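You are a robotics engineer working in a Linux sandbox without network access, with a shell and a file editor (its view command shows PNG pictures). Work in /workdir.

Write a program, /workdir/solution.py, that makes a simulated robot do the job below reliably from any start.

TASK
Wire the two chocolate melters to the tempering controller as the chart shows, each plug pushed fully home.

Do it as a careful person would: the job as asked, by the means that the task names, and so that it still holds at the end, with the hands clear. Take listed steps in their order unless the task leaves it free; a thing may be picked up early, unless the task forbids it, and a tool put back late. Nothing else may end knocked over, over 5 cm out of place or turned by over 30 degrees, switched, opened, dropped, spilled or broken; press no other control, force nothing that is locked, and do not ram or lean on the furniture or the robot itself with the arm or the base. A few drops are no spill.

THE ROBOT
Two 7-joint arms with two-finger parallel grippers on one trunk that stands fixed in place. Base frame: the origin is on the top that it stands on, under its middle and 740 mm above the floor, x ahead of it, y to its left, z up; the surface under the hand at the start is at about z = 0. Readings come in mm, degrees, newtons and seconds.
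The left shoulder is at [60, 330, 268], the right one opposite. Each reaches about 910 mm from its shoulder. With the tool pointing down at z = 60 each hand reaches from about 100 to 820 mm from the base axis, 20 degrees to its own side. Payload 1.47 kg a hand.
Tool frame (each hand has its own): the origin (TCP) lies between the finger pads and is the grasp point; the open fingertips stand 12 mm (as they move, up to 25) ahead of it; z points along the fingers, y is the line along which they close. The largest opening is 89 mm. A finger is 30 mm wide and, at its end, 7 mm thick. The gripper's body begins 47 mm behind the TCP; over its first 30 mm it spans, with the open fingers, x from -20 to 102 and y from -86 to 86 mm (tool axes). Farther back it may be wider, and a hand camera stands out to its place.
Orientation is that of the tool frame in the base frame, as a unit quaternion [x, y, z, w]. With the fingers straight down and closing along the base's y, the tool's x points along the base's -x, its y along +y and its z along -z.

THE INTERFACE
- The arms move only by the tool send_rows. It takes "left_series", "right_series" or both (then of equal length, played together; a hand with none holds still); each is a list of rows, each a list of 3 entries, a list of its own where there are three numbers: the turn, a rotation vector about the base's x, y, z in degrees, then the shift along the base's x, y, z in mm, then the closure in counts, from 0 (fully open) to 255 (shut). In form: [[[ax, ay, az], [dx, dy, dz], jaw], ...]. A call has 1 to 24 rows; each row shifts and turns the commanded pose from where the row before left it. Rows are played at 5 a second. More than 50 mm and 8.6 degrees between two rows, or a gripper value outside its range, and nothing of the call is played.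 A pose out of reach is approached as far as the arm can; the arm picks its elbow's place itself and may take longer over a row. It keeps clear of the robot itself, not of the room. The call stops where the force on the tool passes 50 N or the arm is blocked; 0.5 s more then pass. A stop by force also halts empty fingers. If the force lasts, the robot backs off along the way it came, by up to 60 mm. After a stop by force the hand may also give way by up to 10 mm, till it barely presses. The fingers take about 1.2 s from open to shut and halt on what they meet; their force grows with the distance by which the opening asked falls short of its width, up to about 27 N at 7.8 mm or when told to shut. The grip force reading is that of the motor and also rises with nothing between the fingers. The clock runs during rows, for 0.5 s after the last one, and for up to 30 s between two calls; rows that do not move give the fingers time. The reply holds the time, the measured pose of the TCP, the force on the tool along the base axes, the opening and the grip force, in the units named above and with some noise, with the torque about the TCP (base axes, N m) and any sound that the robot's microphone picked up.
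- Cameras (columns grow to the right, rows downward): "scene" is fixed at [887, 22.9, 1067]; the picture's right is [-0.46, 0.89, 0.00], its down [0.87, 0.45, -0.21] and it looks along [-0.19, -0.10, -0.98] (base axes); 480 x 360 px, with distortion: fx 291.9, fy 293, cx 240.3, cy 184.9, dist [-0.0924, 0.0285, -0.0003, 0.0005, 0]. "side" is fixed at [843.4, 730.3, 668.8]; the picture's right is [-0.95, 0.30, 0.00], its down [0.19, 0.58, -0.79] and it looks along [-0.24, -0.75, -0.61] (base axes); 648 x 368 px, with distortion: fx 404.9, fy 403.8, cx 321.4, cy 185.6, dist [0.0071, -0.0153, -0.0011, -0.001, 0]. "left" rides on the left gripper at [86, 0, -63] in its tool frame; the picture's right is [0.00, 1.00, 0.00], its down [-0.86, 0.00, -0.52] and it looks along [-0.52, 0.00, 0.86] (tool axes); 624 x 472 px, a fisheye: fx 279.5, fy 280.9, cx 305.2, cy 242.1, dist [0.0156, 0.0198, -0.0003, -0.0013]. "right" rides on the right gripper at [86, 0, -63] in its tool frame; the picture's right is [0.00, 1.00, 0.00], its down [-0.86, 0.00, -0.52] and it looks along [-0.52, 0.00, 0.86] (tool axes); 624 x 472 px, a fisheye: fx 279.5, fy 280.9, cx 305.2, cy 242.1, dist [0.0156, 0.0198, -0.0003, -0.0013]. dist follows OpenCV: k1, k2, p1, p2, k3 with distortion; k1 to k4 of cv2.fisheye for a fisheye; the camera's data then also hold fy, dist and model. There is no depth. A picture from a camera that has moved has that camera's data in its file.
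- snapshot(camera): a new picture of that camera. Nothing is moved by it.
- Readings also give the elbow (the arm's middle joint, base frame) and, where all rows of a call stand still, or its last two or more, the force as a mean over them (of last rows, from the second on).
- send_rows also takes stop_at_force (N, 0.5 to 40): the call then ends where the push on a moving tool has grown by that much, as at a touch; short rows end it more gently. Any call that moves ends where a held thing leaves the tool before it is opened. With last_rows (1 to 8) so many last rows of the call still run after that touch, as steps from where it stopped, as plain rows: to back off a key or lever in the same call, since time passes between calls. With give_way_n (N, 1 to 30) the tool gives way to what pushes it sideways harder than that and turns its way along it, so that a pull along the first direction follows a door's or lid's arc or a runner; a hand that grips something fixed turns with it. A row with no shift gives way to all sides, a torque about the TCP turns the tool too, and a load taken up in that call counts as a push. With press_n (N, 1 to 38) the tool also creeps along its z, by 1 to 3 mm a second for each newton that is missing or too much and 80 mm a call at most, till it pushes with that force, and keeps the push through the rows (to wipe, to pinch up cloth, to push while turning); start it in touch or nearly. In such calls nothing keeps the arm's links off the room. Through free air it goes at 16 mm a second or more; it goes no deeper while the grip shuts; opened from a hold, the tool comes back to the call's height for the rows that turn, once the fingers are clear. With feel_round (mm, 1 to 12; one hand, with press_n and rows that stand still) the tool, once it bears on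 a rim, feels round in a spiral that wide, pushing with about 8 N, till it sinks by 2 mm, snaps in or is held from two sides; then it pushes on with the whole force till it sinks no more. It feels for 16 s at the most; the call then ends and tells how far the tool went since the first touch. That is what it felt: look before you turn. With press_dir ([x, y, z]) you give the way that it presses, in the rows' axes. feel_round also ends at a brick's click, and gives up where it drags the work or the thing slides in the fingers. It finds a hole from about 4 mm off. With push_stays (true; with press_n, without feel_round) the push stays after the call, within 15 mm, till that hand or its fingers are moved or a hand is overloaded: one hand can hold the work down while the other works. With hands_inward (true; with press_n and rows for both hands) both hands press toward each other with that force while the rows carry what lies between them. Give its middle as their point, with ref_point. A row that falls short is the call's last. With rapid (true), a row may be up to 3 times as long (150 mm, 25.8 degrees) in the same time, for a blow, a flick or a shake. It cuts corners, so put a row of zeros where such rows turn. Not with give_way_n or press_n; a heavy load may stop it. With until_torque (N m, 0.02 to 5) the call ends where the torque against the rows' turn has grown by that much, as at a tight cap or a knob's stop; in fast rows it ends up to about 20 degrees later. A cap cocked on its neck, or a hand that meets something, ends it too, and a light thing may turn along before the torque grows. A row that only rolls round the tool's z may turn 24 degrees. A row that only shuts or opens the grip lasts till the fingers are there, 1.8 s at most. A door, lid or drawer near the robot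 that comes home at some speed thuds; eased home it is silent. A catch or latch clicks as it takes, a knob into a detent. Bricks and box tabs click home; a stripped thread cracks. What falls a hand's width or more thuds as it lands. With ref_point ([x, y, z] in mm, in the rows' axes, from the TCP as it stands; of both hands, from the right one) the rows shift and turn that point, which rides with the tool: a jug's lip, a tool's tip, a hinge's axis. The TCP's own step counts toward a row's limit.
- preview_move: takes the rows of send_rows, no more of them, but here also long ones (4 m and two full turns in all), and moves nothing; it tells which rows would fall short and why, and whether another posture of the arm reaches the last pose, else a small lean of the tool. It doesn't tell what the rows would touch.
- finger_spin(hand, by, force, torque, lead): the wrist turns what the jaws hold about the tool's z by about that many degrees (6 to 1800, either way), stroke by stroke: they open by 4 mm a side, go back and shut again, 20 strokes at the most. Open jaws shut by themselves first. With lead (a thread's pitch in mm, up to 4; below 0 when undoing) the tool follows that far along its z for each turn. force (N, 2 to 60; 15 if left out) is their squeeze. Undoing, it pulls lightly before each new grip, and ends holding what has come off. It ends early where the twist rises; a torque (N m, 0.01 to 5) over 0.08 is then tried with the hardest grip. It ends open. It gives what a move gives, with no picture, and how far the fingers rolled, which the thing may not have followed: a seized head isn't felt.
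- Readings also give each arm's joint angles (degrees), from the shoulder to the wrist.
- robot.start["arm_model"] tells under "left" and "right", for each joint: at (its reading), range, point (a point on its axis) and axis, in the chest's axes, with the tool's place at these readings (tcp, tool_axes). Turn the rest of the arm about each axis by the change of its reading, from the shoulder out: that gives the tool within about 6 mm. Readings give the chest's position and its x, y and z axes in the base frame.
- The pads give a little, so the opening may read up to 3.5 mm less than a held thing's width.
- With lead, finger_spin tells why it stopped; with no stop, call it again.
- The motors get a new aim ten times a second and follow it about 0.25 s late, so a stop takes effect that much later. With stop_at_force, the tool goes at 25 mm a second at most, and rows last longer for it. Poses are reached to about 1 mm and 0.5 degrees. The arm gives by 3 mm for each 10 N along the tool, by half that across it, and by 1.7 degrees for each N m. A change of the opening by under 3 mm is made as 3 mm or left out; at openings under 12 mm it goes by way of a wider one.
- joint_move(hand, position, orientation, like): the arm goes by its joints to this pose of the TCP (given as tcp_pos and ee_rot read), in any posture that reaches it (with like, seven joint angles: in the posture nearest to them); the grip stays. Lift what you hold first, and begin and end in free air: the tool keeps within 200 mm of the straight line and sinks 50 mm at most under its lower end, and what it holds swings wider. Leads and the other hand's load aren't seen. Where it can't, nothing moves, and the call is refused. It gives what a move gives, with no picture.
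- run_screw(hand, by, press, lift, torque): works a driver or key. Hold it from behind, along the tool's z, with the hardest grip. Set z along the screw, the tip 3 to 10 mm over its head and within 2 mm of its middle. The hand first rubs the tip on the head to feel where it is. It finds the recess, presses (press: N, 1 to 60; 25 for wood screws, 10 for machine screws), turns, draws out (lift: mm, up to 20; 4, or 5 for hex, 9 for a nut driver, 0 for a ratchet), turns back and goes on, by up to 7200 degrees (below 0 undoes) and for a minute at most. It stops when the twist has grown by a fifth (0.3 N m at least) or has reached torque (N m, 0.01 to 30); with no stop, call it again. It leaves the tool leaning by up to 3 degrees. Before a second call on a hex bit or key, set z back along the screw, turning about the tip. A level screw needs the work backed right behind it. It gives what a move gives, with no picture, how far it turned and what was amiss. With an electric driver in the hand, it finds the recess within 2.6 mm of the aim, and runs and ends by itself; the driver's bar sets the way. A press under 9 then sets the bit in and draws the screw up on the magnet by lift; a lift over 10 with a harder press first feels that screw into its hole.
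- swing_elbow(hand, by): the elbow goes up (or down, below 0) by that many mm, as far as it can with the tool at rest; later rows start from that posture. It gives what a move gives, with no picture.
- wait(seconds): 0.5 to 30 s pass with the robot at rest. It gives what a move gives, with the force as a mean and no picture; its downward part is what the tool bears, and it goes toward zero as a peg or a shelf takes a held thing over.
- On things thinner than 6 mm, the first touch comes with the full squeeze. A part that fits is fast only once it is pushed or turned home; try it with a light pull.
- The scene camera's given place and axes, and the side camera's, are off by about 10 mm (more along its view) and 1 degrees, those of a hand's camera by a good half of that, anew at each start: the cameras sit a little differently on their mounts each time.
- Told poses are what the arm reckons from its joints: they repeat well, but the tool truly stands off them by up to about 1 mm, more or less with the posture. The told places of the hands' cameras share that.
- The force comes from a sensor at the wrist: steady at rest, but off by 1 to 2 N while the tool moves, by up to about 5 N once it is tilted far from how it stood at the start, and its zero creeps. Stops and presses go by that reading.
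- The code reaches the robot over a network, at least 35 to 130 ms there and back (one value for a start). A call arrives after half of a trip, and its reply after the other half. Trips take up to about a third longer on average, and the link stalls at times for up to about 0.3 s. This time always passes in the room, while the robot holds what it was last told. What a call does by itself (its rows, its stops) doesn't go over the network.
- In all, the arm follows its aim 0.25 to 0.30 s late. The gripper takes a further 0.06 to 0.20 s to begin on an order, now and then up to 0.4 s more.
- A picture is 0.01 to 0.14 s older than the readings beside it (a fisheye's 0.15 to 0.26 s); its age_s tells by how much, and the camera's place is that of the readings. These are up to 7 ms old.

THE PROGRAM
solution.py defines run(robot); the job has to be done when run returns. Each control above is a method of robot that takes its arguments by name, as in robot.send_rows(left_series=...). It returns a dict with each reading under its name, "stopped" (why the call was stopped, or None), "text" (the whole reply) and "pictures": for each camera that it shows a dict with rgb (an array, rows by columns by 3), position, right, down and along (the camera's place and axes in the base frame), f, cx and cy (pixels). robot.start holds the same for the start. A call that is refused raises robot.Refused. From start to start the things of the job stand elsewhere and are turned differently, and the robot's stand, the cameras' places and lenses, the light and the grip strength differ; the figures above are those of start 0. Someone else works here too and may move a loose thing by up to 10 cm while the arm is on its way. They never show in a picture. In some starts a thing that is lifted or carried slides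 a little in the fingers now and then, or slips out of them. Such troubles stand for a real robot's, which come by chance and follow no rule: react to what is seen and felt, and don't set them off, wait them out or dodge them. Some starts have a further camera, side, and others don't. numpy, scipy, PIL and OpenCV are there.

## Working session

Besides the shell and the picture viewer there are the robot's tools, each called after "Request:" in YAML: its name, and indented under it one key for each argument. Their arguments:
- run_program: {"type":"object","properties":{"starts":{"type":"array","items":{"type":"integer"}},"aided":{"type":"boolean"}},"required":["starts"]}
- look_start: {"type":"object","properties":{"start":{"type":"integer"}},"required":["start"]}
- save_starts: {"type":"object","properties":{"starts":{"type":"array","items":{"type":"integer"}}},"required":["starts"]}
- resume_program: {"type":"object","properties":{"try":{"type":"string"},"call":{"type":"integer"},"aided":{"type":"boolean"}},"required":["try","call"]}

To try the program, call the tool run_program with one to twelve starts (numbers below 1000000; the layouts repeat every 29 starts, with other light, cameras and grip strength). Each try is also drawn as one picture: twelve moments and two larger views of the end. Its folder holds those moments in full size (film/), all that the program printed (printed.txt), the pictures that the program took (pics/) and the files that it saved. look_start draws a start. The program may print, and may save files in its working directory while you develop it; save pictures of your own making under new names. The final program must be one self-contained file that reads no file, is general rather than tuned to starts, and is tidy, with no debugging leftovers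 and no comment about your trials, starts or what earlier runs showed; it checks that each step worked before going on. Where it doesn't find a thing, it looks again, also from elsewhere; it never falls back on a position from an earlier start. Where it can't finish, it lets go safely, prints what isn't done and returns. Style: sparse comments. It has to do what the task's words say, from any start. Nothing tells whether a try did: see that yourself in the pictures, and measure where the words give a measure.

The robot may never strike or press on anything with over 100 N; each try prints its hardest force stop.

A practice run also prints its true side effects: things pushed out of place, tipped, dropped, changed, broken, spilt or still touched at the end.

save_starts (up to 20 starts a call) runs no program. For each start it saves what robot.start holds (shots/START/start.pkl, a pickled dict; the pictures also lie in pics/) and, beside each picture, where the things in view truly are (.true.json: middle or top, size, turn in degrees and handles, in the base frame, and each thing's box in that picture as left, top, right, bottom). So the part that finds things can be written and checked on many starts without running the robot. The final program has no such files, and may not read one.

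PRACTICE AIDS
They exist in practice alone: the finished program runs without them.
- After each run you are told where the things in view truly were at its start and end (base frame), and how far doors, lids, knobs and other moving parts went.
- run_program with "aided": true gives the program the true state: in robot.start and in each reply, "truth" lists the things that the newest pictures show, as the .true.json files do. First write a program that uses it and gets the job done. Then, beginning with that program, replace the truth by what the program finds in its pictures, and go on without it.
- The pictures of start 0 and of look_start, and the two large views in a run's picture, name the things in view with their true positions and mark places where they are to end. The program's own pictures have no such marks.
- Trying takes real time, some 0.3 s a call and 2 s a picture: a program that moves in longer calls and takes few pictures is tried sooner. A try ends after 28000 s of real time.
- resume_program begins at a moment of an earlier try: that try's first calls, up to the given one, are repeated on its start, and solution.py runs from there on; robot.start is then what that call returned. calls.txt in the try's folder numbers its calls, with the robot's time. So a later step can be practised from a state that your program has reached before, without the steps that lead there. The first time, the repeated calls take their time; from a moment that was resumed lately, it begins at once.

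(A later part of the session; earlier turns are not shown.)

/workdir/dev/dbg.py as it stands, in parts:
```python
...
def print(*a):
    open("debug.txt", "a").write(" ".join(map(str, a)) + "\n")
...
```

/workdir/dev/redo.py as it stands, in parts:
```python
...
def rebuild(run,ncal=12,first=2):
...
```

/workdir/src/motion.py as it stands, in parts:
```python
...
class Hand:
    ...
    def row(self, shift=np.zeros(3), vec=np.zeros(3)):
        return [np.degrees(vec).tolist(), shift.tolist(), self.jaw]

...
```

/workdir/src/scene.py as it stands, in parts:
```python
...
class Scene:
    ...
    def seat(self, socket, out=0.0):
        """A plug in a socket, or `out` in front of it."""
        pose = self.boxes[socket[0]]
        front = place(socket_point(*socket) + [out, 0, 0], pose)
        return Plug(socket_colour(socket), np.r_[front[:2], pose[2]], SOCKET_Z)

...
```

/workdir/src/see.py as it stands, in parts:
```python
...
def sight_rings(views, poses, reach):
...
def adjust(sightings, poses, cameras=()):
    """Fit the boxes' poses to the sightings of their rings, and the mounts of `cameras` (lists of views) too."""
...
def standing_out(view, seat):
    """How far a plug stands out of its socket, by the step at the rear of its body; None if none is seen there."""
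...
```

```bash
cd /workdir; cat runs/025_start5010/debug.txt; cut -c1-200 runs/025_start5010/trace.txt | sed -n 1,70p
```

```text
   way left 2 0 63 [ 128.  -35. -110.   90.  -34.   75.   21.]
   way right 2 0 4 [20. 23. -3. 83. -0. 70. 17.]
   way right 2 0 4 [ 22.  11. -21. 112.   5.  40.  -1.]
   way left 2 0 43 [ 143.  -31. -114.  102.  -44.   54.   45.]
  box moved white melter [448.1 333.8 -13.5] [447.  332.  -14.2]
survey call 14 views 4 home 0 entered 8 real 1535 cpu 5
    
== ('controller', 1) [[np.float64(1.5), np.float64(2.0), np.float64(1.5), np.float64(0.5), 0, np.float64(0.5), np.float64(-0.5), np.float64(0.5)], [np.float64(0.5), np.float64(2.0), np.float64(0.5), 0, np.float64(-2.5), np.float64(0.5), np.float64(-0.5), 0], [0, np.float64(1.5), np.float64(1.0), np.float64(-0.5), np.float64(-1.5), np.float64(-1.0), 0, 0], [np.float64(1.0), np.float64(3.5), 0, np.float64(0.5), 0, np.float64(0.5), 0, np.float64(0.5)]]
   way left 2 0 44 [ 107.  -13. -121.   91.  -11.   82.  -13.]
   way right 2 0 0 [28. 35. 13. 74. -5. 74. 48.]
  hold 43.00 75.00 2.00
   way left 3 6 -5 [ 104.  -67.  -80.  144.  -40.   45. -136.]
  boot 7 7.20
  !! send_rows right 1106.3 stopped in row 2 (right hand): the arm was blocked; the commanded pose is now the measured one [[0.2, 0.6, 0.9]]
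  pushed False 42.14 -0.68 [-1.3 -0.8 -0.1] [-0.5  0.1  1.2]
the plug did not go home
   way left 4 12 -5 [  99.  -18. -110.   91.  -17.   83.  -10.]
   way left 2 0 57 [ 130.  -31. -116.   90.  -30.   73.   19.]
   way right 2 0 2 [20. 23. -2. 83. -0. 70. 18.]
  box moved controller [443.4  90.3  -8.4] [441.3  90.8  -8.5]
survey call 56 views 2 home 0 entered 8 real 1698 cpu 9
    
== ('controller', 0) [[np.float64(1.5), np.float64(0.5), np.float64(2.0), np.float64(1.0), 0, np.float64(0.5), 0, 0], [np.float64(0.5), np.float64(-0.5), np.float64(0.5), 0, np.float64(-2.5), np.float64(-1.0), np.float64(-1.0), np.float64(1.0)]]
   way right 2 0 3 [ 23.   0. -24. 100.   0.  80.  -1.]
   way left 2 0 30 [ 158.  -41. -114.   95.  -22.   61.   36.]
  hold 39.00 45.00 0.00
   way right 3 21 -3 [ 51.   4.  -4. 119.   0.  57. 145.]
  boot 7 6.50
  pushed False 47.25 -1.72 [46.8 -6.5  0.4] [-17.3   2.8  33.5]
   way right 2 0 -1 [ 20.   0. -21. 100.   0.  80.  -1.]
   way left 2 0 34 [ 135.  -26. -123.   91.  -24.   71.   15.]
   way right 2 0 5 [20. 23. -2. 84. -0. 70. 18.]
survey call 103 views 2 home 1 entered 8 real 1855 cpu 13
    
[[np.float64(2.0), np.float64(1.0), np.float64(2.0), np.float64(0.5), 0, np.float64(0.5), np.float64(-0.5), 0], [0, 0, np.float64(1.0), 0, np.float64(-2.5), np.float64(-1.5), 0, np.float64(0.5)]]
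1 send_rows left t1050 [638.4, 330.1, 255.3] F[0.9, 0.2, 0.1] w25.9 q[ 128.  -34. -110.   90.  -34.   75.   21.] {}  []
2 send_rows right t1051 [638.8, -149.2, 254.8] F[0.3, -0.2, 0.3] w25.9 q[20. 23. -2. 83. -0. 70. 18.] {}  []
3 joint_move left t1052 [638.4, 330.4, 255.3] F[0.8, 0.2, 0.1] w25.9 q[ 128.  -34. -110.   90.  -34.   75.   21.] {}  []
6 joint_move right t1054 [638.7, -149.2, 254.8] F[0.3, -0.2, 0.2] w25.9 q[20. 23. -2. 83. -0. 70. 18.] {}  []
9 joint_move right t1059 [643.1, -309.8, 220.4] F[0.3, -0.2, 0.6] w25.9 q[ 22.  11. -21. 112.   5.  40.  -2.] {}  []
12 joint_move left t1062 [643.6, 160.1, 219.8] F[0.7, 0.1, -0.3] w25.9 q[ 142.  -32. -113.  102.  -45.   54.   46.] {}  []
15 joint_move left t1066 [624.3, 376.9, 268.2] F[0.7, 0.1, -0.3] w25.9 q[ 122.  -24. -113.   96.  -31.   69.   18.] {}  []
16 joint_move left t1067 [539.8, 519.6, 329.9] F[0.5, -0.4, -0.1] w25.9 q[ 102.  -15. -115.   91.  -13.   82.  -12.] {}  []
17 joint_move right t1070 [560.6, 46.5, 196.6] F[0.2, -0.2, 0.2] w25.9 q[28. 35. 12. 74. -5. 74. 48.] {}  []
18 send_rows right t1077 [559.8, 46.9, 57.1] F[0.3, -0.2, 0.2] w25.9 q[28. 43. 11. 84. -7. 56. 49.] {'stop_at_force': 5}  []
19 send_rows left t1078 [540.1, 520.1, 330.0] F[0.9, 0.5, -0.1] w0.0 q[ 102.  -15. -115.   91.  -14.   83.  -12.] {}  []
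20 joint_move left t1080 [554.6, 425.5, 208.5] F[0.6, 1.0, 0.0] w0.0 q[ 96. -37. -99. 107. -22.  69. -59.] {}  []
21 joint_move left t1081 [540.9, 294.9, 218.3] F[0.5, 0.6, -0.2] w0.0 q[  89.  -57.  -83.  124.  -29.   54. -108.] {}  []
22 joint_move left t1083 [396.8, 86.0, 186.3] F[0.7, 0.3, 0.0] w0.0 q[ 104.  -66.  -80.  144.  -40.   45. -136.] {}  []
23 send_rows left t1085 [397.5, 86.6, 133.8] F[0.4, 0.1, -0.5] w0.0 q[ 106.  -65.  -90.  146.  -45.   38. -138.] {'stop_at_force': 8}  []
24 send_rows left t1086 [397.6, 86.8, 134.0] F[0.7, 0.5, -0.3] w0.0 q[ 106.  -65.  -90.  146.  -45.   38. -138.] {}  []
25 send_rows left t1089 [396.8, 86.0, 124.8] F[0.4, 0.7, 0.3] w0.0 q[ 107.  -65.  -92.  146.  -46.   36. -138.] {'stop_at_force': 4} stopped in row 10 (left hand): the force on the tool changed by as 
26 send_rows left t1090 [396.8, 86.2, 124.7] F[1.7, -1.7, 9.6] w0.0 q[ 107.  -65.  -92.  146.  -46.   36. -138.] {}  []
27 send_rows left t1091 [396.8, 86.5, 124.6] F[1.1, -1.4, 22.1] w0.0 q[ 106.  -66.  -92.  146.  -46.   36. -139.] {}  []
28 send_rows left t1092 [396.6, 86.6, 124.6] F[0.9, 0.0, 28.7] w0.0 q[ 106.  -66.  -92.  146.  -46.   36. -139.] {}  []
29 send_rows right t1093 [560.0, 47.0, 58.1] F[0.1, -0.2, 0.3] w25.9 q[28. 43. 11. 83. -7. 56. 49.] {}  []
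30 send_rows right t1094 [560.0, 46.9, 55.8] F[0.2, -0.2, 0.1] w25.9 q[28. 44. 11. 84. -6. 56. 48.] {'stop_at_force': 6}  []
31 send_rows right t1095 [559.8, 46.8, 55.9] F[-0.2, -0.7, 0.2] w7.2 q[28. 43. 11. 84. -6. 56. 48.] {}  []
32 send_rows right t1096 [559.8, 46.9, 55.9] F[-0.2, -0.7, 0.2] w7.2 q[28. 43. 11. 84. -6. 56. 48.] {}  []
33 send_rows right t1097 [559.7, 46.7, 56.7] F[6.3, -1.6, 0.1] w7.2 q[28. 43. 11. 84. -7. 55. 49.] {}  [[0.0, 0.7, 30.9]]
34 send_rows right t1098 [558.4, 47.0, 56.9] F[10.3, -3.2, 0.2] w7.2 q[28. 43. 11. 85. -7. 54. 49.] {}  [[-1.8, 0.9, 33.7]]
35 send_rows right t1099 [558.3, 46.8, 57.2] F[16.0, -4.1, 2.1] w7.2 q[29. 42. 10. 86. -7. 54. 50.] {}  [[-3.1, -0.4, 31.4]]
36 send_rows right t1100 [557.8, 46.6, 57.7] F[21.6, -5.4, 1.9] w7.2 q[29. 42. 10. 86. -7. 53. 50.] {}  [[-6.0, 2.6, 32.8]]
37 send_rows right t1101 [557.6, 46.3, 57.9] F[27.7, -5.4, 3.7] w7.2 q[29. 41. 10. 87. -7. 52. 50.] {}  [[-8.8, 1.7, 33.3]]
38 send_rows right t1102 [555.9, 46.8, 57.3] F[30.7, -7.7, 4.0] w7.6 q[29. 41. 10. 88. -7. 52. 51.] {}  [[-9.9, 1.6, 34.2]]
39 send_rows right t1103 [552.6, 47.3, 56.5] F[31.7, -7.9, 2.8] w8.3 q[29. 41. 10. 88. -7. 52. 51.] {}  [[-13.1, 2.7, 32.8]]
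40 send_rows right t1104 [552.3, 47.2, 56.6] F[37.6, -7.6, 1.8] w8.6 q[30. 40. 10. 89. -7. 51. 52.] {}  [[-13.2, 2.9, 32.8]]
41 send_rows right t1105 [552.2, 47.2, 56.7] F[41.4, -9.0, 2.3] w8.6 q[30. 40. 10. 89. -8. 51. 52.] {}  [[-14.8, 1.6, 31.2]]
42 send_rows right t1106 [549.9, 47.4, 56.7] F[-1.2, -1.0, 0.2] w8.6 q[30. 40. 10. 90. -8. 50. 52.] {} stopped in row 2 (right hand): the arm was blocked; the commanded pose is now the measured one [[
43 send_rows left t1108 [398.0, 88.0, 189.1] F[0.7, 0.9, -0.4] w0.0 q[ 103.  -67.  -80.  144.  -39.   45. -138.] {}  []
44 joint_move left t1109 [465.8, 156.6, 201.6] F[0.8, 0.2, -0.2] w0.0 q[  96.  -53.  -74.  139.  -47.   47. -125.] {}  []
45 joint_move left t1110 [544.7, 269.2, 241.9] F[0.9, 0.2, 0.0] w0.0 q[101. -39. -82. 115. -34.  67. -73.] {}  []
46 joint_move left t1112 [563.6, 334.1, 356.7] F[1.0, 0.3, -0.2] w0.0 q[105. -25. -89.  91. -22.  86. -21.] {}  []
47 joint_move left t1113 [539.9, 521.2, 329.8] F[0.6, 0.4, -0.5] w0.0 q[  97.  -20. -106.   91.  -19.   84.   -8.] {}  []
48 send_rows right t1114 [550.0, 47.0, 56.7] F[0.0, -0.2, 0.1] w25.9 q[30. 40. 10. 90. -8. 50. 52.] {}  []
49 send_rows right t1115 [550.6, 46.9, 62.1] F[0.1, -0.2, 0.0] w25.9 q[30. 39. 10. 90. -8. 51. 52.] {}  []
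50 send_rows right t1122 [550.0, 46.8, 216.3] F[0.2, -0.2, 0.1] w25.9 q[30. 30. 11. 79. -5. 71. 51.] {'stop_at_force': 4}  []
51 joint_move left t1124 [638.2, 331.4, 254.8] F[1.1, 0.0, -0.5] w0.0 q[ 130.  -31. -115.   90.  -30.   73.   19.] {}  []
54 joint_move right t1128 [638.0, -148.2, 254.9] F[0.2, -0.1, 0.2] w25.9 q[19. 23. -2. 83. -0. 70. 18.] {}  []
57 joint_move right t1133 [539.2, -338.7, 329.6] F[0.0, -0.2, 0.2] w25.9 q[ 19.  -0. -20. 100.   0.  80.  -1.] {}  []
58 send_rows left t1135 [638.5, 330.7, 254.8] F[1.2, 0.5, -0.3] w25.9 q[ 130.  -32. -115.   90.  -30.   74.   19.] {}  []
59 joint_move left t1137 [550.9, -0.0, 196.3] F[0.5, 0.4, -0.5] w25.9 q[ 157.  -42. -113.   94.  -24.   62.   37.] {}  []
60 send_rows left t1144 [551.1, -1.4, 54.8] F[1.2, 0.6, -0.4] w25.9 q[ 162.  -52. -124.  101.  -33.   46.   38.] {'stop_at_force': 5}  []
61 send_rows right t1146 [539.9, -339.2, 330.0] F[0.1, 0.0, 0.2] w0.0 q[ 19.   0. -20. 100.   0.  80.  -1.] {}  []
62 joint_move right t1147 [506.9, -266.8, 341.0] F[0.7, -0.4, 0.5] w0.0 q[ 23.  -9. -13. 108.  -4.  76.  24.] {}  []
63 joint_move right t1149 [494.4, -161.3, 290.8] F[0.1, -0.1, 0.4] w0.0 q[ 26.  -5.  -4. 112.  -2.  70.  64.] {}  []
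64 joint_move right t1150 [452.7, -61.7, 239.2] F[0.1, 0.0, 0.2] w0.0 q[ 31.  -0.   3. 116.  -1.  63. 105.] {}  []
65 joint_move right t1152 [385.1, 20.3, 188.4] F[0.1, -0.2, 0.2] w0.0 q[ 38.   4.   9. 119.  -1.  57. 146.] {}  []
66 send_rows right t1155 [385.4, 20.3, 135.3] F[0.1, 0.1, 0.2] w0.0 q[ 38.   8.   9. 123.  -2.  49. 147.] {'stop_at_force': 8}  []
67 send_rows right t1156 [385.4, 20.3, 135.6] F[0.0, 0.0, 0.2] w0.0 q[ 38.   8.   9. 123.  -2.  49. 147.] {}  []
68 send_rows right t1158 [385.2, 20.3, 127.9] F[-0.2, -0.4, 0.8] w0.0 q[ 38.   9.   9. 124.  -2.  48. 147.] {'stop_at_force': 4} stopped in row 8 (right hand): the force on the tool changed by as much
69 send_rows right t1159 [385.2, 20.4, 127.9] F[-0.8, -1.5, 13.3] w0.0 q[ 38.   9.   9. 124.  -2.  47. 147.] {}  []
70 send_rows right t1160 [385.0, 20.3, 128.0] F[0.3, 0.6, 23.4] w0.0 q[ 38.   8.   9. 125.  -2.  46. 148.] {}  []
71 send_rows right t1161 [385.0, 20.3, 128.0] F[-1.3, 0.1, 31.5] w0.0 q[ 38.   8.   9. 125.  -3.  46. 148.] {}  []
72 send_rows left t1162 [550.3, -2.1, 55.5] F[1.3, 0.2, -0.4] w25.9 q[ 162.  -52. -124.  101.  -33.   46.   38.] {}  []
73 send_rows left t1163 [550.7, -0.3, 55.6] F[1.0, 0.8, -0.9] w25.9 q[ 162.  -52. -124.  101.  -33.   46.   38.] {'stop_at_force': 6}  []
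74 send_rows left t1165 [550.7, -0.2, 55.7] F[1.2, 0.5, -0.2] w6.5 q[ 162.  -52. -124.  101.  -33.   46.   38.] {}  []
75 send_rows left t1166 [550.7, -0.2, 55.7] F[1.4, 0.7, -0.6] w6.5 q[ 162.  -52. -124.  101.  -33.   46.   38.] {}  []
76 send_rows left t1167 [550.6, -0.4, 56.0] F[7.2, 0.0, 0.0] w6.5 q[ 162.  -52. -124.  101.  -33.   46.   39.] {}  [[0.1, -1.0, 32.9]]
77 send_rows left t1168 [550.5, -0.6, 56.1] F[13.2, -0.6, 0.0] w6.5 q[ 162.  -52. -124.  102.  -33.   45.   39.] {}  [[-0.7, 2.1, 32.2]]
78 send_rows left t1168 [550.3, -0.5, 56.4] F[19.0, -1.7, 0.4] w6.5 q[ 162.  -51. -124.  103.  -33.   44.   40.] {}  [[-4.7, 1.2, 33.6]]
79 send_rows left t1170 [550.1, -0.5, 57.3] F[23.4, -1.6, 1.9] w6.5 q[ 161.  -51. -124.  103.  -34.   43.   40.] {}  [[-8.1, 1.2, 33.5]]
80 send_rows left t1170 [549.9, -0.3, 57.5] F[31.0, -4.4, 1.5] w6.5 q[ 161.  -51. -124.  104.  -34.   42.   40.] {}  [[-8.2, 1.1, 33.6]]
81 send_rows left t1171 [547.5, -0.3, 56.7] F[31.9, -2.6, 3.4] w7.2 q[ 161.  -50. -124.  105.  -34.   42.   41.] {}  [[-11.8, 2.6, 32.9]]
82 send_rows left t1172 [544.6, 0.2, 56.2] F[32.0, -1.7, 3.4] w7.9 q[ 161.  -50. -124.  105.  -34.   42.   41.] {}  [[-14.0, 3.1, 33.5]]
```

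```bash
cd /workdir; cat > dev/outs.py <<'EOF'
# outs.py RUN...  how far each plug stands out, survey by survey
import sys; runs=sys.argv[1:]
exec(open('/workdir/dev/redo.py').read())
debug=lambda *a:None
for run in runs:
    j,sc,P,mk=rebuild(run); S=[s for l in sc.leads for s in l]; print(run,'      '+'      '.join('%s%d '%(s[0][0],s[1]) for s in S))
    for a,b in zip(P[12:],P[13:]):
        if a['side']=='left' and b['side']=='right' and b['call']-a['call']<6 and abs(a['pic']['position'][2]-323)<4 and abs(b['pic']['position'][2]-323)<4:
            sc.views=[mk(a),mk(b)]
            sg=sight_rings(sc.views,sc.boxes,12); sc.boxes.update(adjust(sg,sc.boxes)[0]); row=[]
            for s in S:
                o=[standing_out(v,sc.seat(s)) for v in sc.views]
                row.append('/'.join('   -' if x is None else '%4.1f' % x for x in o))
            print('%5d %5d'%(a['call'],a['t']),' '.join(row))
EOF
python3 dev/outs.py 024_start5010 024_start5009 024_start5006
```

```text
calib 0.16909369610476094 56 {'controller': array([447.8,  91.1,  -5.7]), 'dark melter': array([ 419. , -155.3,   -0.3]), 'white melter': array([448.1, 333.8, -13.5])}
024_start5010       d0       c0       w0       c1       d1       c2       w1       c3 
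   56    70    -/   -    -/   -    -/   -    -/   -    -/   -    -/   -    -/   -    -/   -
  106   166    -/   -    -/   -    -/   -    -/   -  2.0/-1.0    -/   -    -/   -    -/   -
  157   251    -/   -    -/   -    -/   -    -/   -  1.5/-1.0  1.0/ 0.0    -/   -    -/   -
  193   350    -/   -    -/   -    -/   -    -/   -  2.0/-0.5  1.5/ 0.0    -/   -    -/   -
  243   442    -/   -    -/   - -0.5/-1.0    -/   -  1.0/-1.0  1.0/ 0.5    -/   -    -/   -
  276   512    -/   -    -/   - -1.0/-1.5    -/   -  1.5/   -  1.0/ 0.5    -/   -    -/   -
  324   614    -/   -    -/   - -0.5/-0.5  1.0/ 2.0  1.5/ 2.5  1.5/ 0.5    -/   -    -/   -
  375   710    -/   -  1.0/ 0.0  0.0/ 0.0  2.0/ 2.0  1.5/ 1.0  1.5/ 1.0    -/   -    -/   -
  406   776    -/   -  1.0/ 0.0  0.0/-0.5  2.0/ 1.5  1.5/ 0.0  2.0/ 1.0    -/   -    -/   -
  460   864  0.5/-2.0  1.0/ 0.0  0.0/-0.5  2.0/ 2.0  2.5/ 1.0  2.0/ 0.5    -/   -    -/   -
  513   958  1.0/-1.5  1.0/ 0.5  0.0/-1.0  2.0/ 1.5  2.0/ 0.0  1.5/ 0.5    -/   -  1.5/-0.5
  563  1046  1.0/-1.5  1.5/ 0.5 -0.5/-1.0  2.0/ 1.5  2.0/-0.5  1.5/ 0.5  0.5/ 0.5  1.0/-1.0
calib 0.15776449064827228 59 {'controller': array([483.6, -71.4,  -4.5]), 'dark melter': array([ 510.6, -305.5,   -0.5]), 'white melter': array([469.8, 160.2,   0.1])}
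024_start5009       d0       c0       w0       c1       d1       c2       w1       c3 
   56    72    -/   -    -/   -    -/   -    -/   -    -/   -    -/   -    -/   -    -/   -
   90   138    -/   -    -/   -    -/   -    -/   -    -/   -    -/   -    -/   -    -/   -
  135   221    -/   -    -/   -    -/   -    -/   -  1.5/ 2.0    -/   -    -/   -    -/   -
  183   307    -/   -    -/   -    -/   -    -/   -  2.5/ 1.5  1.5/ 1.0    -/   -    -/   -
  280   495    -/   -    -/   -  1.0/ 1.5    -/   -  1.5/ 1.5  1.0/ 0.5    -/-5.0    -/   -
  332   588    -/   -    -/   -  1.5/ 2.0  1.0/ 0.5  2.5/ 1.5  1.5/ 0.5    -/   -    -/   -
  379   679    -/   -    -/   -  1.5/ 1.5  0.5/ 1.0  2.0/ 2.0  1.5/ 0.5    -/   -  1.5/ 0.0
  433   781    -/   -    -/   -  1.5/ 1.5  1.5/ 0.5  2.5/ 1.5  1.5/ 0.5  1.5/   -  1.5/ 0.0
  457   831    -/   -    -/   -  1.5/ 1.5  1.5/ 0.0  3.0/ 1.5  2.0/ 0.0  1.5/-0.5  1.0/-0.5
  511   927    -/   -  2.0/ 1.0  2.0/ 2.0  1.0/ 1.0  2.0/ 1.5  1.0/ 0.5  0.0/   -  1.0/ 0.5
  561  1027 -0.5/ 0.5  1.5/ 1.0  2.0/ 2.0  1.0/ 1.0  2.0/ 1.5  1.5/ 0.5  0.0/ 1.0  1.0/ 0.5
calib 0.14657509847283207 46 {'controller': array([456.5, -31.5,  -3.6]), 'dark melter': array([ 429.3, -265.1,   -3.5]), 'white melter': array([434.4, 202.4,  -2.9])}
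024_start5006       d0       c0       w0       c1       d1       c2       w1       c3 
```

```bash
cd /workdir; grep -h -B1 "pushed" runs/022_*/debug.txt runs/021_*/debug.txt | grep pushed | awk '{print $2,$3,$4}' | sort -k2 -n | awk '{printf "%s %s %s | ", $1,$2,$3} END{print ""}'; grep -n "snap" -B9 -A5 runs/022_start1027/trace.txt | cut -c1-210 | sed -n 1,70p
```

```text
True 0.62 0.67 | False 1.52 -5.91 | True 8.58 -1.20 | True 8.68 0.23 | True 8.74 -0.59 | True 8.97 -0.32 | True 9.02 -0.44 | True 9.05 0.07 | True 9.28 -2.29 | True 9.36 0.48 | True 9.39 1.01 | True 9.39 1.12 | True 9.46 -0.07 | True 9.68 -0.43 | True 9.74 1.48 | True 9.86 2.15 | True 9.90 0.43 | True 10.01 -0.14 | True 10.01 -0.98 | True 10.04 -0.99 | True 10.04 -3.06 | True 10.26 -1.26 | True 10.52 0.02 | True 10.58 0.89 | True 10.76 -1.78 | True 10.76 0.46 | True 10.83 -1.74 | True 10.85 -1.19 | True 10.88 -1.37 | True 10.88 0.88 | True 10.94 -2.16 | True 11.10 -2.84 | True 11.13 0.13 | True 11.22 -0.90 | True 11.22 0.05 | True 11.24 -0.19 | True 11.25 -1.64 | True 11.37 2.86 | True 11.76 -0.42 | True 11.79 -2.31 | True 11.79 -4.79 | True 11.96 -1.16 | True 11.98 0.25 | True 12.00 -1.39 | True 12.12 -0.71 | True 12.12 -1.23 | True 12.13 0.62 | True 12.22 -1.80 | True 12.28 -2.54 | True 12.29 -5.84 | True 12.44 -1.80 | True 12.46 -0.50 | True 12.50 -2.59 | True 12.52 -0.40 | True 12.57 -4.84 | True 12.65 -0.54 | True 12.65 -4.45 | True 12.69 -1.15 | True 12.74 0.52 | True 12.84 -2.81 | True 12.91 0.07 | True 12.93 -2.16 | True 13.07 -0.74 | True 13.13 -1.31 | True 13.21 -3.10 | True 13.24 -1.47 | True 13.56 -3.00 | True 13.74 -1.98 | True 13.75 -3.02 | True 13.79 -2.71 | True 13.84 -0.31 | True 13.90 -1.36 | True 13.98 -2.32 | True 14.15 -2.45 | True 14.16 0.78 | True 14.20 -0.90 | True 14.25 -4.56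 | True 14.28 -1.04 | True 14.31 -5.01 | True 14.32 -2.79 | True 14.38 -0.88 | True 14.38 -3.35 | True 14.59 -0.08 | True 14.64 0.14 | True 14.65 -0.60 | True 14.69 -3.01 | True 14.89 -2.90 | True 15.02 -2.60 | True 15.04 -6.68 | True 15.15 -1.27 | True 15.15 -3.99 | True 15.17 -1.61 | True 15.33 -4.17 | True 15.48 -1.73 | True 15.52 0.94 | True 15.56 -1.93 | True 15.58 -0.22 | True 15.59 -2.61 | True 15.74 -0.33 | True 15.79 -0.92 | True 15.83 -1.28 | True 15.89 -1.11 | True 15.91 -1.16 | True 15.97 -2.80 | True 16.04 -0.20 | True 16.11 0.63 | True 16.12 -0.91 | True 16.13 -2.65 | True 16.13 0.51 | True 16.16 -0.03 | True 16.25 -0.75 | True 16.28 -2.41 | True 16.30 -4.07 | True 16.36 -0.79 | True 16.39 -0.18 | True 16.50 -2.78 | True 16.51 -7.14 | False 16.55 -10.10 | True 16.83 -0.83 | True 17.09 -2.01 | True 17.30 -1.70 | True 17.56 -1.17 | True 17.64 -2.79 | True 17.65 -3.72 | True 17.95 -0.94 | True 18.00 -2.83 | True 18.08 -2.11 | True 18.10 -0.60 | True 18.12 -0.49 | True 18.17 -1.98 | True 18.17 -2.18 | True 18.22 -1.09 | True 18.30 -3.57 | True 18.31 -0.85 | True 18.48 -1.08 | True 18.51 -5.97 | True 18.59 -3.56 | True 18.70 -4.29 | True 18.70 -4.47 | True 18.71 -1.11 | True 18.71 -2.25 | True 19.09 -2.53 | True 19.25 -1.87 | True 19.31 -4.00 | True 19.38 -3.74 | True 19.52 -4.56 | True 19.56 -2.32 | True 20.12 -0.04 | True 20.34 -1.27 | True 20.37 -3.18 | True 20.44 -1.86 | True 20.52 -1.21 | True 21.25 -0.32 | True 21.26 -4.99 | True 21.87 -1.32 | True 22.10 -3.06 | True 22.16 -2.03 | True 22.84 1.95 | True 23.13 -3.73 | True 23.76 -2.95 | False 23.98 -5.71 | True 24.26 -5.74 | False 30.49 -5.50 | True 30.77 -0.29 | False 30.84 -6.61 | 
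78-120 send_rows right t228 [381.3, 138.1, 156.9] F[1.5, 1.9, 11.9] w0.0 q[ 22.  12.  35. 128.  65.  12.  91.] {}  []
79-121 send_rows right t229 [380.9, 137.9, 157.0] F[-0.7, 0.7, 25.6] w0.0 q[ 21.  12.  36. 128.  67.  11.  88.] {}  []
80-122 send_rows right t230 [380.7, 137.8, 156.9] F[-0.9, -0.4, 31.6] w0.0 q[ 21.  12.  37. 128.  68.  11.  87.] {}  []
81-123 send_rows left t232 [569.1, 129.4, 65.3] F[-0.7, 0.2, -1.1] w14.7 q[-11.  34.  36. 105. -24.  52.  30.] {}  []
82-124 send_rows left t233 [559.1, 130.8, 64.9] F[-0.5, 0.5, -0.5] w14.7 q[-11.  33.  37. 108. -23.  51.  30.] {'stop_at_force': 3} stopped in row 6 (left hand): the force on the tool changed by as much as was 
83-125 send_rows left t247 [553.3, 130.8, 65.8] F[0.2, 0.2, -0.7] w14.7 q[-12.  30.  36. 111. -22.  48.  29.] {'press_n': 6, 'feel_round': 7} stopped in row 3 (left hand): it sank and bears again, or is held fr
84-126 send_rows left t248 [553.1, 130.9, 66.1] F[5.7, -0.7, 0.6] w14.7 q[-12.  30.  36. 112. -23.  46.  30.] {}  [[0.4, -0.2, 13.0]]
85-127 send_rows left t249 [552.9, 130.9, 66.3] F[11.2, -1.0, 2.1] w14.7 q[-12.  30.  36. 112. -23.  46.  30.] {}  [[-2.0, 1.8, 24.8]]
86-128 send_rows left t250 [552.7, 130.8, 66.5] F[17.0, -1.4, 3.1] w14.7 q[-12.  29.  36. 113. -23.  45.  30.] {}  [[-5.8, 0.3, 32.1]]
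87:129 send_rows left t251 [548.3, 131.2, 65.3] F[13.5, -0.4, 6.2] w14.7 q[-12.  29.  36. 114. -23.  45.  30.] {}  ['heard: snap', [-8.3, 0.3, 34.1]]
88-130 send_rows left t252 [548.5, 131.2, 65.0] F[5.0, -2.3, -1.0] w14.7 q[-12.  29.  36. 113. -22.  46.  30.] {}  [[-2.0, 0.4, 32.6]]
89-131 send_rows left t254 [548.7, 131.1, 64.8] F[-0.9, 0.3, 1.1] w14.7 q[-12.  30.  36. 112. -22.  47.  29.] {}  [[1.1, 0.8, 33.1]]
90-132 send_rows left t255 [548.6, 131.4, 63.3] F[-1.1, 0.3, -0.5] w26.4 q[-12.  30.  36. 112. -22.  47.  30.] {}  []
91-133 send_rows left t256 [552.5, 130.3, 75.6] F[-0.6, 0.3, -0.7] w26.4 q[-12.  29.  36. 111. -21.  48.  29.] {}  []
92-134 send_rows right t257 [374.9, 130.9, 198.4] F[0.0, 0.3, -0.1] w0.0 q[ 21.   4.  35. 130.  61.  17.  97.] {}  []
--
124-178 send_rows right t342 [371.5, -102.0, 131.1] F[-0.8, 0.6, 12.2] w0.0 q[ 51. -13. -21. 151.  24.  34.  96.] {}  []
125-179 send_rows right t343 [371.3, -102.2, 131.1] F[-2.5, 2.6, 24.3] w0.0 q[ 51. -14. -21. 152.  25.  33.  96.] {}  []
126-180 send_rows right t344 [371.1, -102.2, 131.2] F[-0.3, -0.1, 30.9] w0.0 q[ 50. -14. -21. 152.  24.  33.  96.] {}  []
127-181 send_rows left t345 [526.1, -49.1, 65.5] F[-0.7, -0.2, -0.8] w14.7 q[ 16.  41.  28.  92. -19.  55.  54.] {}  []
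128-182 send_rows left t347 [515.8, -49.1, 64.5] F[-1.0, -0.2, -1.7] w14.7 q[ 16.  39.  28.  94. -19.  54.  54.] {'stop_at_force': 3} stopped in row 6 (left hand): the force on the tool changed by as much as wa
129-183 send_rows left t364 [510.5, -49.5, 65.1] F[2.6, 1.8, 1.3] w14.7 q[ 18.  37.  26.  97. -20.  51.  56.] {'press_n': 6, 'feel_round': 7}  []
130-184 send_rows left t365 [510.3, -49.5, 65.4] F[8.1, 2.6, 0.9] w14.7 q[ 19.  37.  26.  97. -20.  51.  56.] {}  [[-2.0, 2.3, 13.3]]
131-185 send_rows left t366 [510.0, -49.3, 65.5] F[14.3, 2.0, 1.4] w14.7 q[ 19.  36.  26.  98. -20.  50.  57.] {}  [[-2.7, 1.5, 23.8]]
132-186 send_rows left t367 [507.2, -49.4, 65.3] F[14.1, 5.7, 4.8] w14.7 q[ 19.  36.  26.  98. -20.  50.  57.] {}  [[-8.9, 1.1, 33.9]]
133:187 send_rows left t368 [505.4, -49.5, 65.5] F[17.3, 3.1, 2.9] w14.7 q[ 19.  36.  26.  99. -20.  49.  58.] {}  ['heard: snap', [-7.4, -0.2, 33.5]]
134-188 send_rows left t369 [505.7, -49.7, 65.1] F[3.2, -1.0, -0.5] w14.7 q[ 18.  36.  26.  98. -20.  50.  56.] {}  [[-1.9, -1.9, 32.8]]
135-189 send_rows left t370 [505.8, -49.8, 65.0] F[0.9, -2.0, 1.2] w14.7 q[ 18.  37.  26.  98. -20.  51.  56.] {}  [[0.2, -1.5, 33.1]]
136-190 send_rows left t372 [504.5, -48.1, 63.2] F[-0.7, 0.1, -0.5] w26.4 q[ 18.  37.  26.  98. -20.  51.  56.] {}  []
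137-191 send_rows left t373 [508.0, -47.5, 74.5] F[-0.5, 0.2, -0.9] w26.4 q[ 18.  36.  26.  97. -19.  53.  55.] {}  []
138-192 send_rows right t374 [361.5, -105.3, 177.5] F[0.1, 0.3, 0.3] w0.0 q[ 46. -22. -16. 151.  18.  41. 103.] {}  []
--
165-225 send_rows right t437 [372.7, -118.6, 131.1] F[-2.0, 3.9, 25.1] w0.0 q[ 49. -15. -22. 152.  23.  34.  95.] {}  []
166-226 send_rows right t438 [372.6, -118.5, 131.1] F[-0.7, -0.4, 30.3] w0.0 q[ 49. -15. -22. 153.  23.  34.  95.] {}  []
167-227 send_rows left t439 [529.2, -94.2, 64.5] F[-0.9, 0.3, -0.9] w14.7 q[ -4.  52.  52.  96. -34.  42.  60.] {}  []
168-228 send_rows left t441 [517.9, -94.9, 64.2] F[-1.9, -0.2, -0.8] w14.7 q[ -4.  51.  52.  98. -34.  41.  61.] {'stop_at_force': 3} stopped in row 6 (left hand): the force on the tool changed by as much as wa
169-229 send_rows left t450 [511.2, -95.4, 65.5] F[-0.5, -0.2, -1.1] w14.7 q[ -4.  48.  51. 102. -35.  37.  63.] {'press_n': 6, 'feel_round': 7} stopped in row 3 (left hand): it sank and bears again, or is held
170-230 send_rows left t451 [511.0, -95.2, 65.7] F[5.3, 3.1, 2.9] w14.7 q[ -4.  47.  50. 102. -35.  36.  64.] {}  [[-0.6, 1.0, 12.3]]
171-231 send_rows left t452 [510.7, -95.0, 65.9] F[10.9, 1.8, 3.3] w14.7 q[ -3.  47.  50. 103. -35.  36.  65.] {}  [[-2.8, 1.8, 23.5]]
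172-232 send_rows left t453 [510.3, -94.8, 66.0] F[16.6, 3.9, 5.1] w14.7 q[ -3.  46.  50. 104. -36.  35.  65.] {}  [[-6.0, 2.6, 31.9]]
173-233 send_rows left t454 [509.2, -95.0, 65.6] F[21.5, 3.8, 4.9] w14.7 q[ -3.  46.  49. 104. -36.  34.  66.] {}  [[-7.2, 0.8, 32.9]]
174:234 send_rows left t455 [504.7, -95.8, 64.5] F[23.2, 3.7, 3.0] w14.7 q[ -3.  46.  50. 104. -36.  35.  66.] {}  ['heard: snap', [-9.0, -1.3, 34.1]]
175-235 send_rows left t456 [504.7, -96.3, 63.8] F[2.4, 0.2, 0.2] w14.7 q[ -3.  47.  50. 104. -35.  36.  64.] {}  [[-2.4, -1.0, 32.9]]
176-236 send_rows left t457 [503.1, -96.5, 63.4] F[2.4, 0.4, 0.1] w26.4 q[ -3.  47.  50. 103. -34.  36.  64.] {}  []
177-237 send_rows left t458 [506.0, -96.7, 74.2] F[-1.0, 0.4, -0.8] w26.4 q[ -4.  46.  51. 103. -34.  37.  63.] {}  []
178-238 send_rows right t460 [364.6, -121.8, 177.4] F[0.0, 0.2, 0.3] w0.0 q[ 44. -23. -17. 151.  17.  43. 102.] {}  []
179-239 joint_move right t462 [462.0, -203.3, 231.7] F[0.0, 0.1, 0.5] w0.0 q[ 27. -14. -14. 133.  12.  55.  63.] {}  []
--
207-273 send_rows left t529 [361.9, -216.8, 157.0] F[-1.3, 0.6, 12.2] w0.0 q[ 38.  24.  23. 107.  -0.  32. 153.] {}  []
208-274 send_rows left t530 [361.5, -216.4, 157.0] F[-1.6, -0.6, 23.9] w0.0 q[ 38.  23.  24. 108.  -0.  31. 153.] {}  []
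209-275 send_rows left t531 [361.4, -216.2, 157.0] F[-1.5, 1.3, 30.7] w0.0 q[ 38.  23.  23. 108.  -0.  30. 153.] {}  []
210-276 send_rows right t532 [553.2, -244.5, 65.1] F[-0.1, 0.0, 0.3] w14.7 q[ 138.  -36. -123.  116.  -38.   53.   31.] {}  []
211-277 send_rows right t534 [542.6, -244.3, 64.6] F[-1.3, 0.2, 0.2] w14.7 q[ 136.  -35. -122.  118.  -38.   52.   31.] {'stop_at_force': 3} stopped in row 6 (right hand): the force on the tool changed by as mu
212-278 send_rows right t551 [539.3, -244.8, 63.4] F[5.8, 3.1, 0.7] w14.7 q[ 135.  -35. -120.  119.  -40.   52.   34.] {'press_n': 6, 'feel_round': 7}  []
213-279 send_rows right t552 [539.1, -244.7, 63.7] F[12.1, 0.8, 0.3] w14.7 q[ 135.  -35. -120.  120.  -40.   51.   34.] {}  [[-1.2, -1.5, 11.4]]
214-280 send_rows right t553 [538.6, -245.1, 63.8] F[16.2, 1.2, -0.7] w14.7 q[ 134.  -34. -120.  120.  -40.   51.   34.] {}  [[-5.7, 1.2, 24.5]]
215-281 send_rows right t554 [537.7, -245.0, 64.1] F[20.0, 1.1, -1.1] w14.7 q[ 134.  -34. -120.  121.  -40.   50.   35.] {}  [[-8.4, 0.2, 30.4]]
216:282 send_rows right t555 [533.7, -245.2, 63.9] F[18.0, 0.7, 3.6] w14.7 q[ 133.  -34. -120.  122.  -40.   50.   34.] {}  ['heard: snap', [-10.5, 0.8, 32.2]]
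217-283 send_rows right t556 [534.1, -245.0, 63.5] F[4.7, 1.5, 0.4] w14.7 q[ 134.  -34. -120.  120.  -40.   51.   34.] {}  [[-3.1, 1.5, 31.8]]
218-284 send_rows right t557 [534.2, -245.0, 63.4] F[2.3, -0.7, 1.4] w14.7 q[ 134.  -35. -120.  120.  -40.   52.   34.] {}  [[-1.9, 2.1, 32.6]]
219-285 send_rows right t558 [533.2, -244.5, 62.6] F[-0.1, 0.0, 0.2] w26.4 q[ 134.  -35. -120.  120.  -40.   52.   34.] {}  []
220-286 send_rows right t560 [537.6, -244.6, 74.9] F[0.3, 0.1, 0.4] w26.4 q[ 134.  -34. -118.  119.  -38.   54.   33.] {}  []
221-287 send_rows left t561 [356.0, -207.1, 192.9] F[-0.6, 0.2, -1.2] w0.0 q[ 37.  18.  24. 109.   2.  35. 152.] {}  []
--
248-322 send_rows right t628 [361.7, -208.2, 153.4] F[-0.7, 0.0, 1.4] w0.0 q[ 76. -36. -52. 150. -33.  59.  44.] {'stop_at_force': 4} stopped in row 10 (right hand): the force on the tool changed by as much as 
249-323 send_rows right t629 [361.8, -208.2, 153.4] F[-0.3, 0.8, 10.6] w0.0 q[ 76. -36. -52. 150. -33.  58.  44.] {}  []
250-324 send_rows right t630 [361.7, -208.2, 153.4] F[-0.4, -0.4, 22.0] w0.0 q[ 75. -36. -52. 151. -33.  58.  44.] {}  []
251-325 send_rows right t631 [361.5, -208.3, 153.4] F[-0.3, 0.8, 28.7] w0.0 q[ 75. -37. -51. 151. -34.  58.  44.] {}  []
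252-326 send_rows left t632 [551.9, -185.1, 64.7] F[-1.0, 0.5, -1.3] w12.3 q[ 23.  56.  31.  72. -14.  46.  52.] {}  []
253-327 send_rows left t634 [541.4, -185.8, 64.2] F[-1.0, 0.6, -1.9] w12.3 q[ 22.  54.  31.  75. -14.  45.  53.] {'stop_at_force': 3} stopped in row 6 (left hand): the force on the tool changed by as much as wa
```

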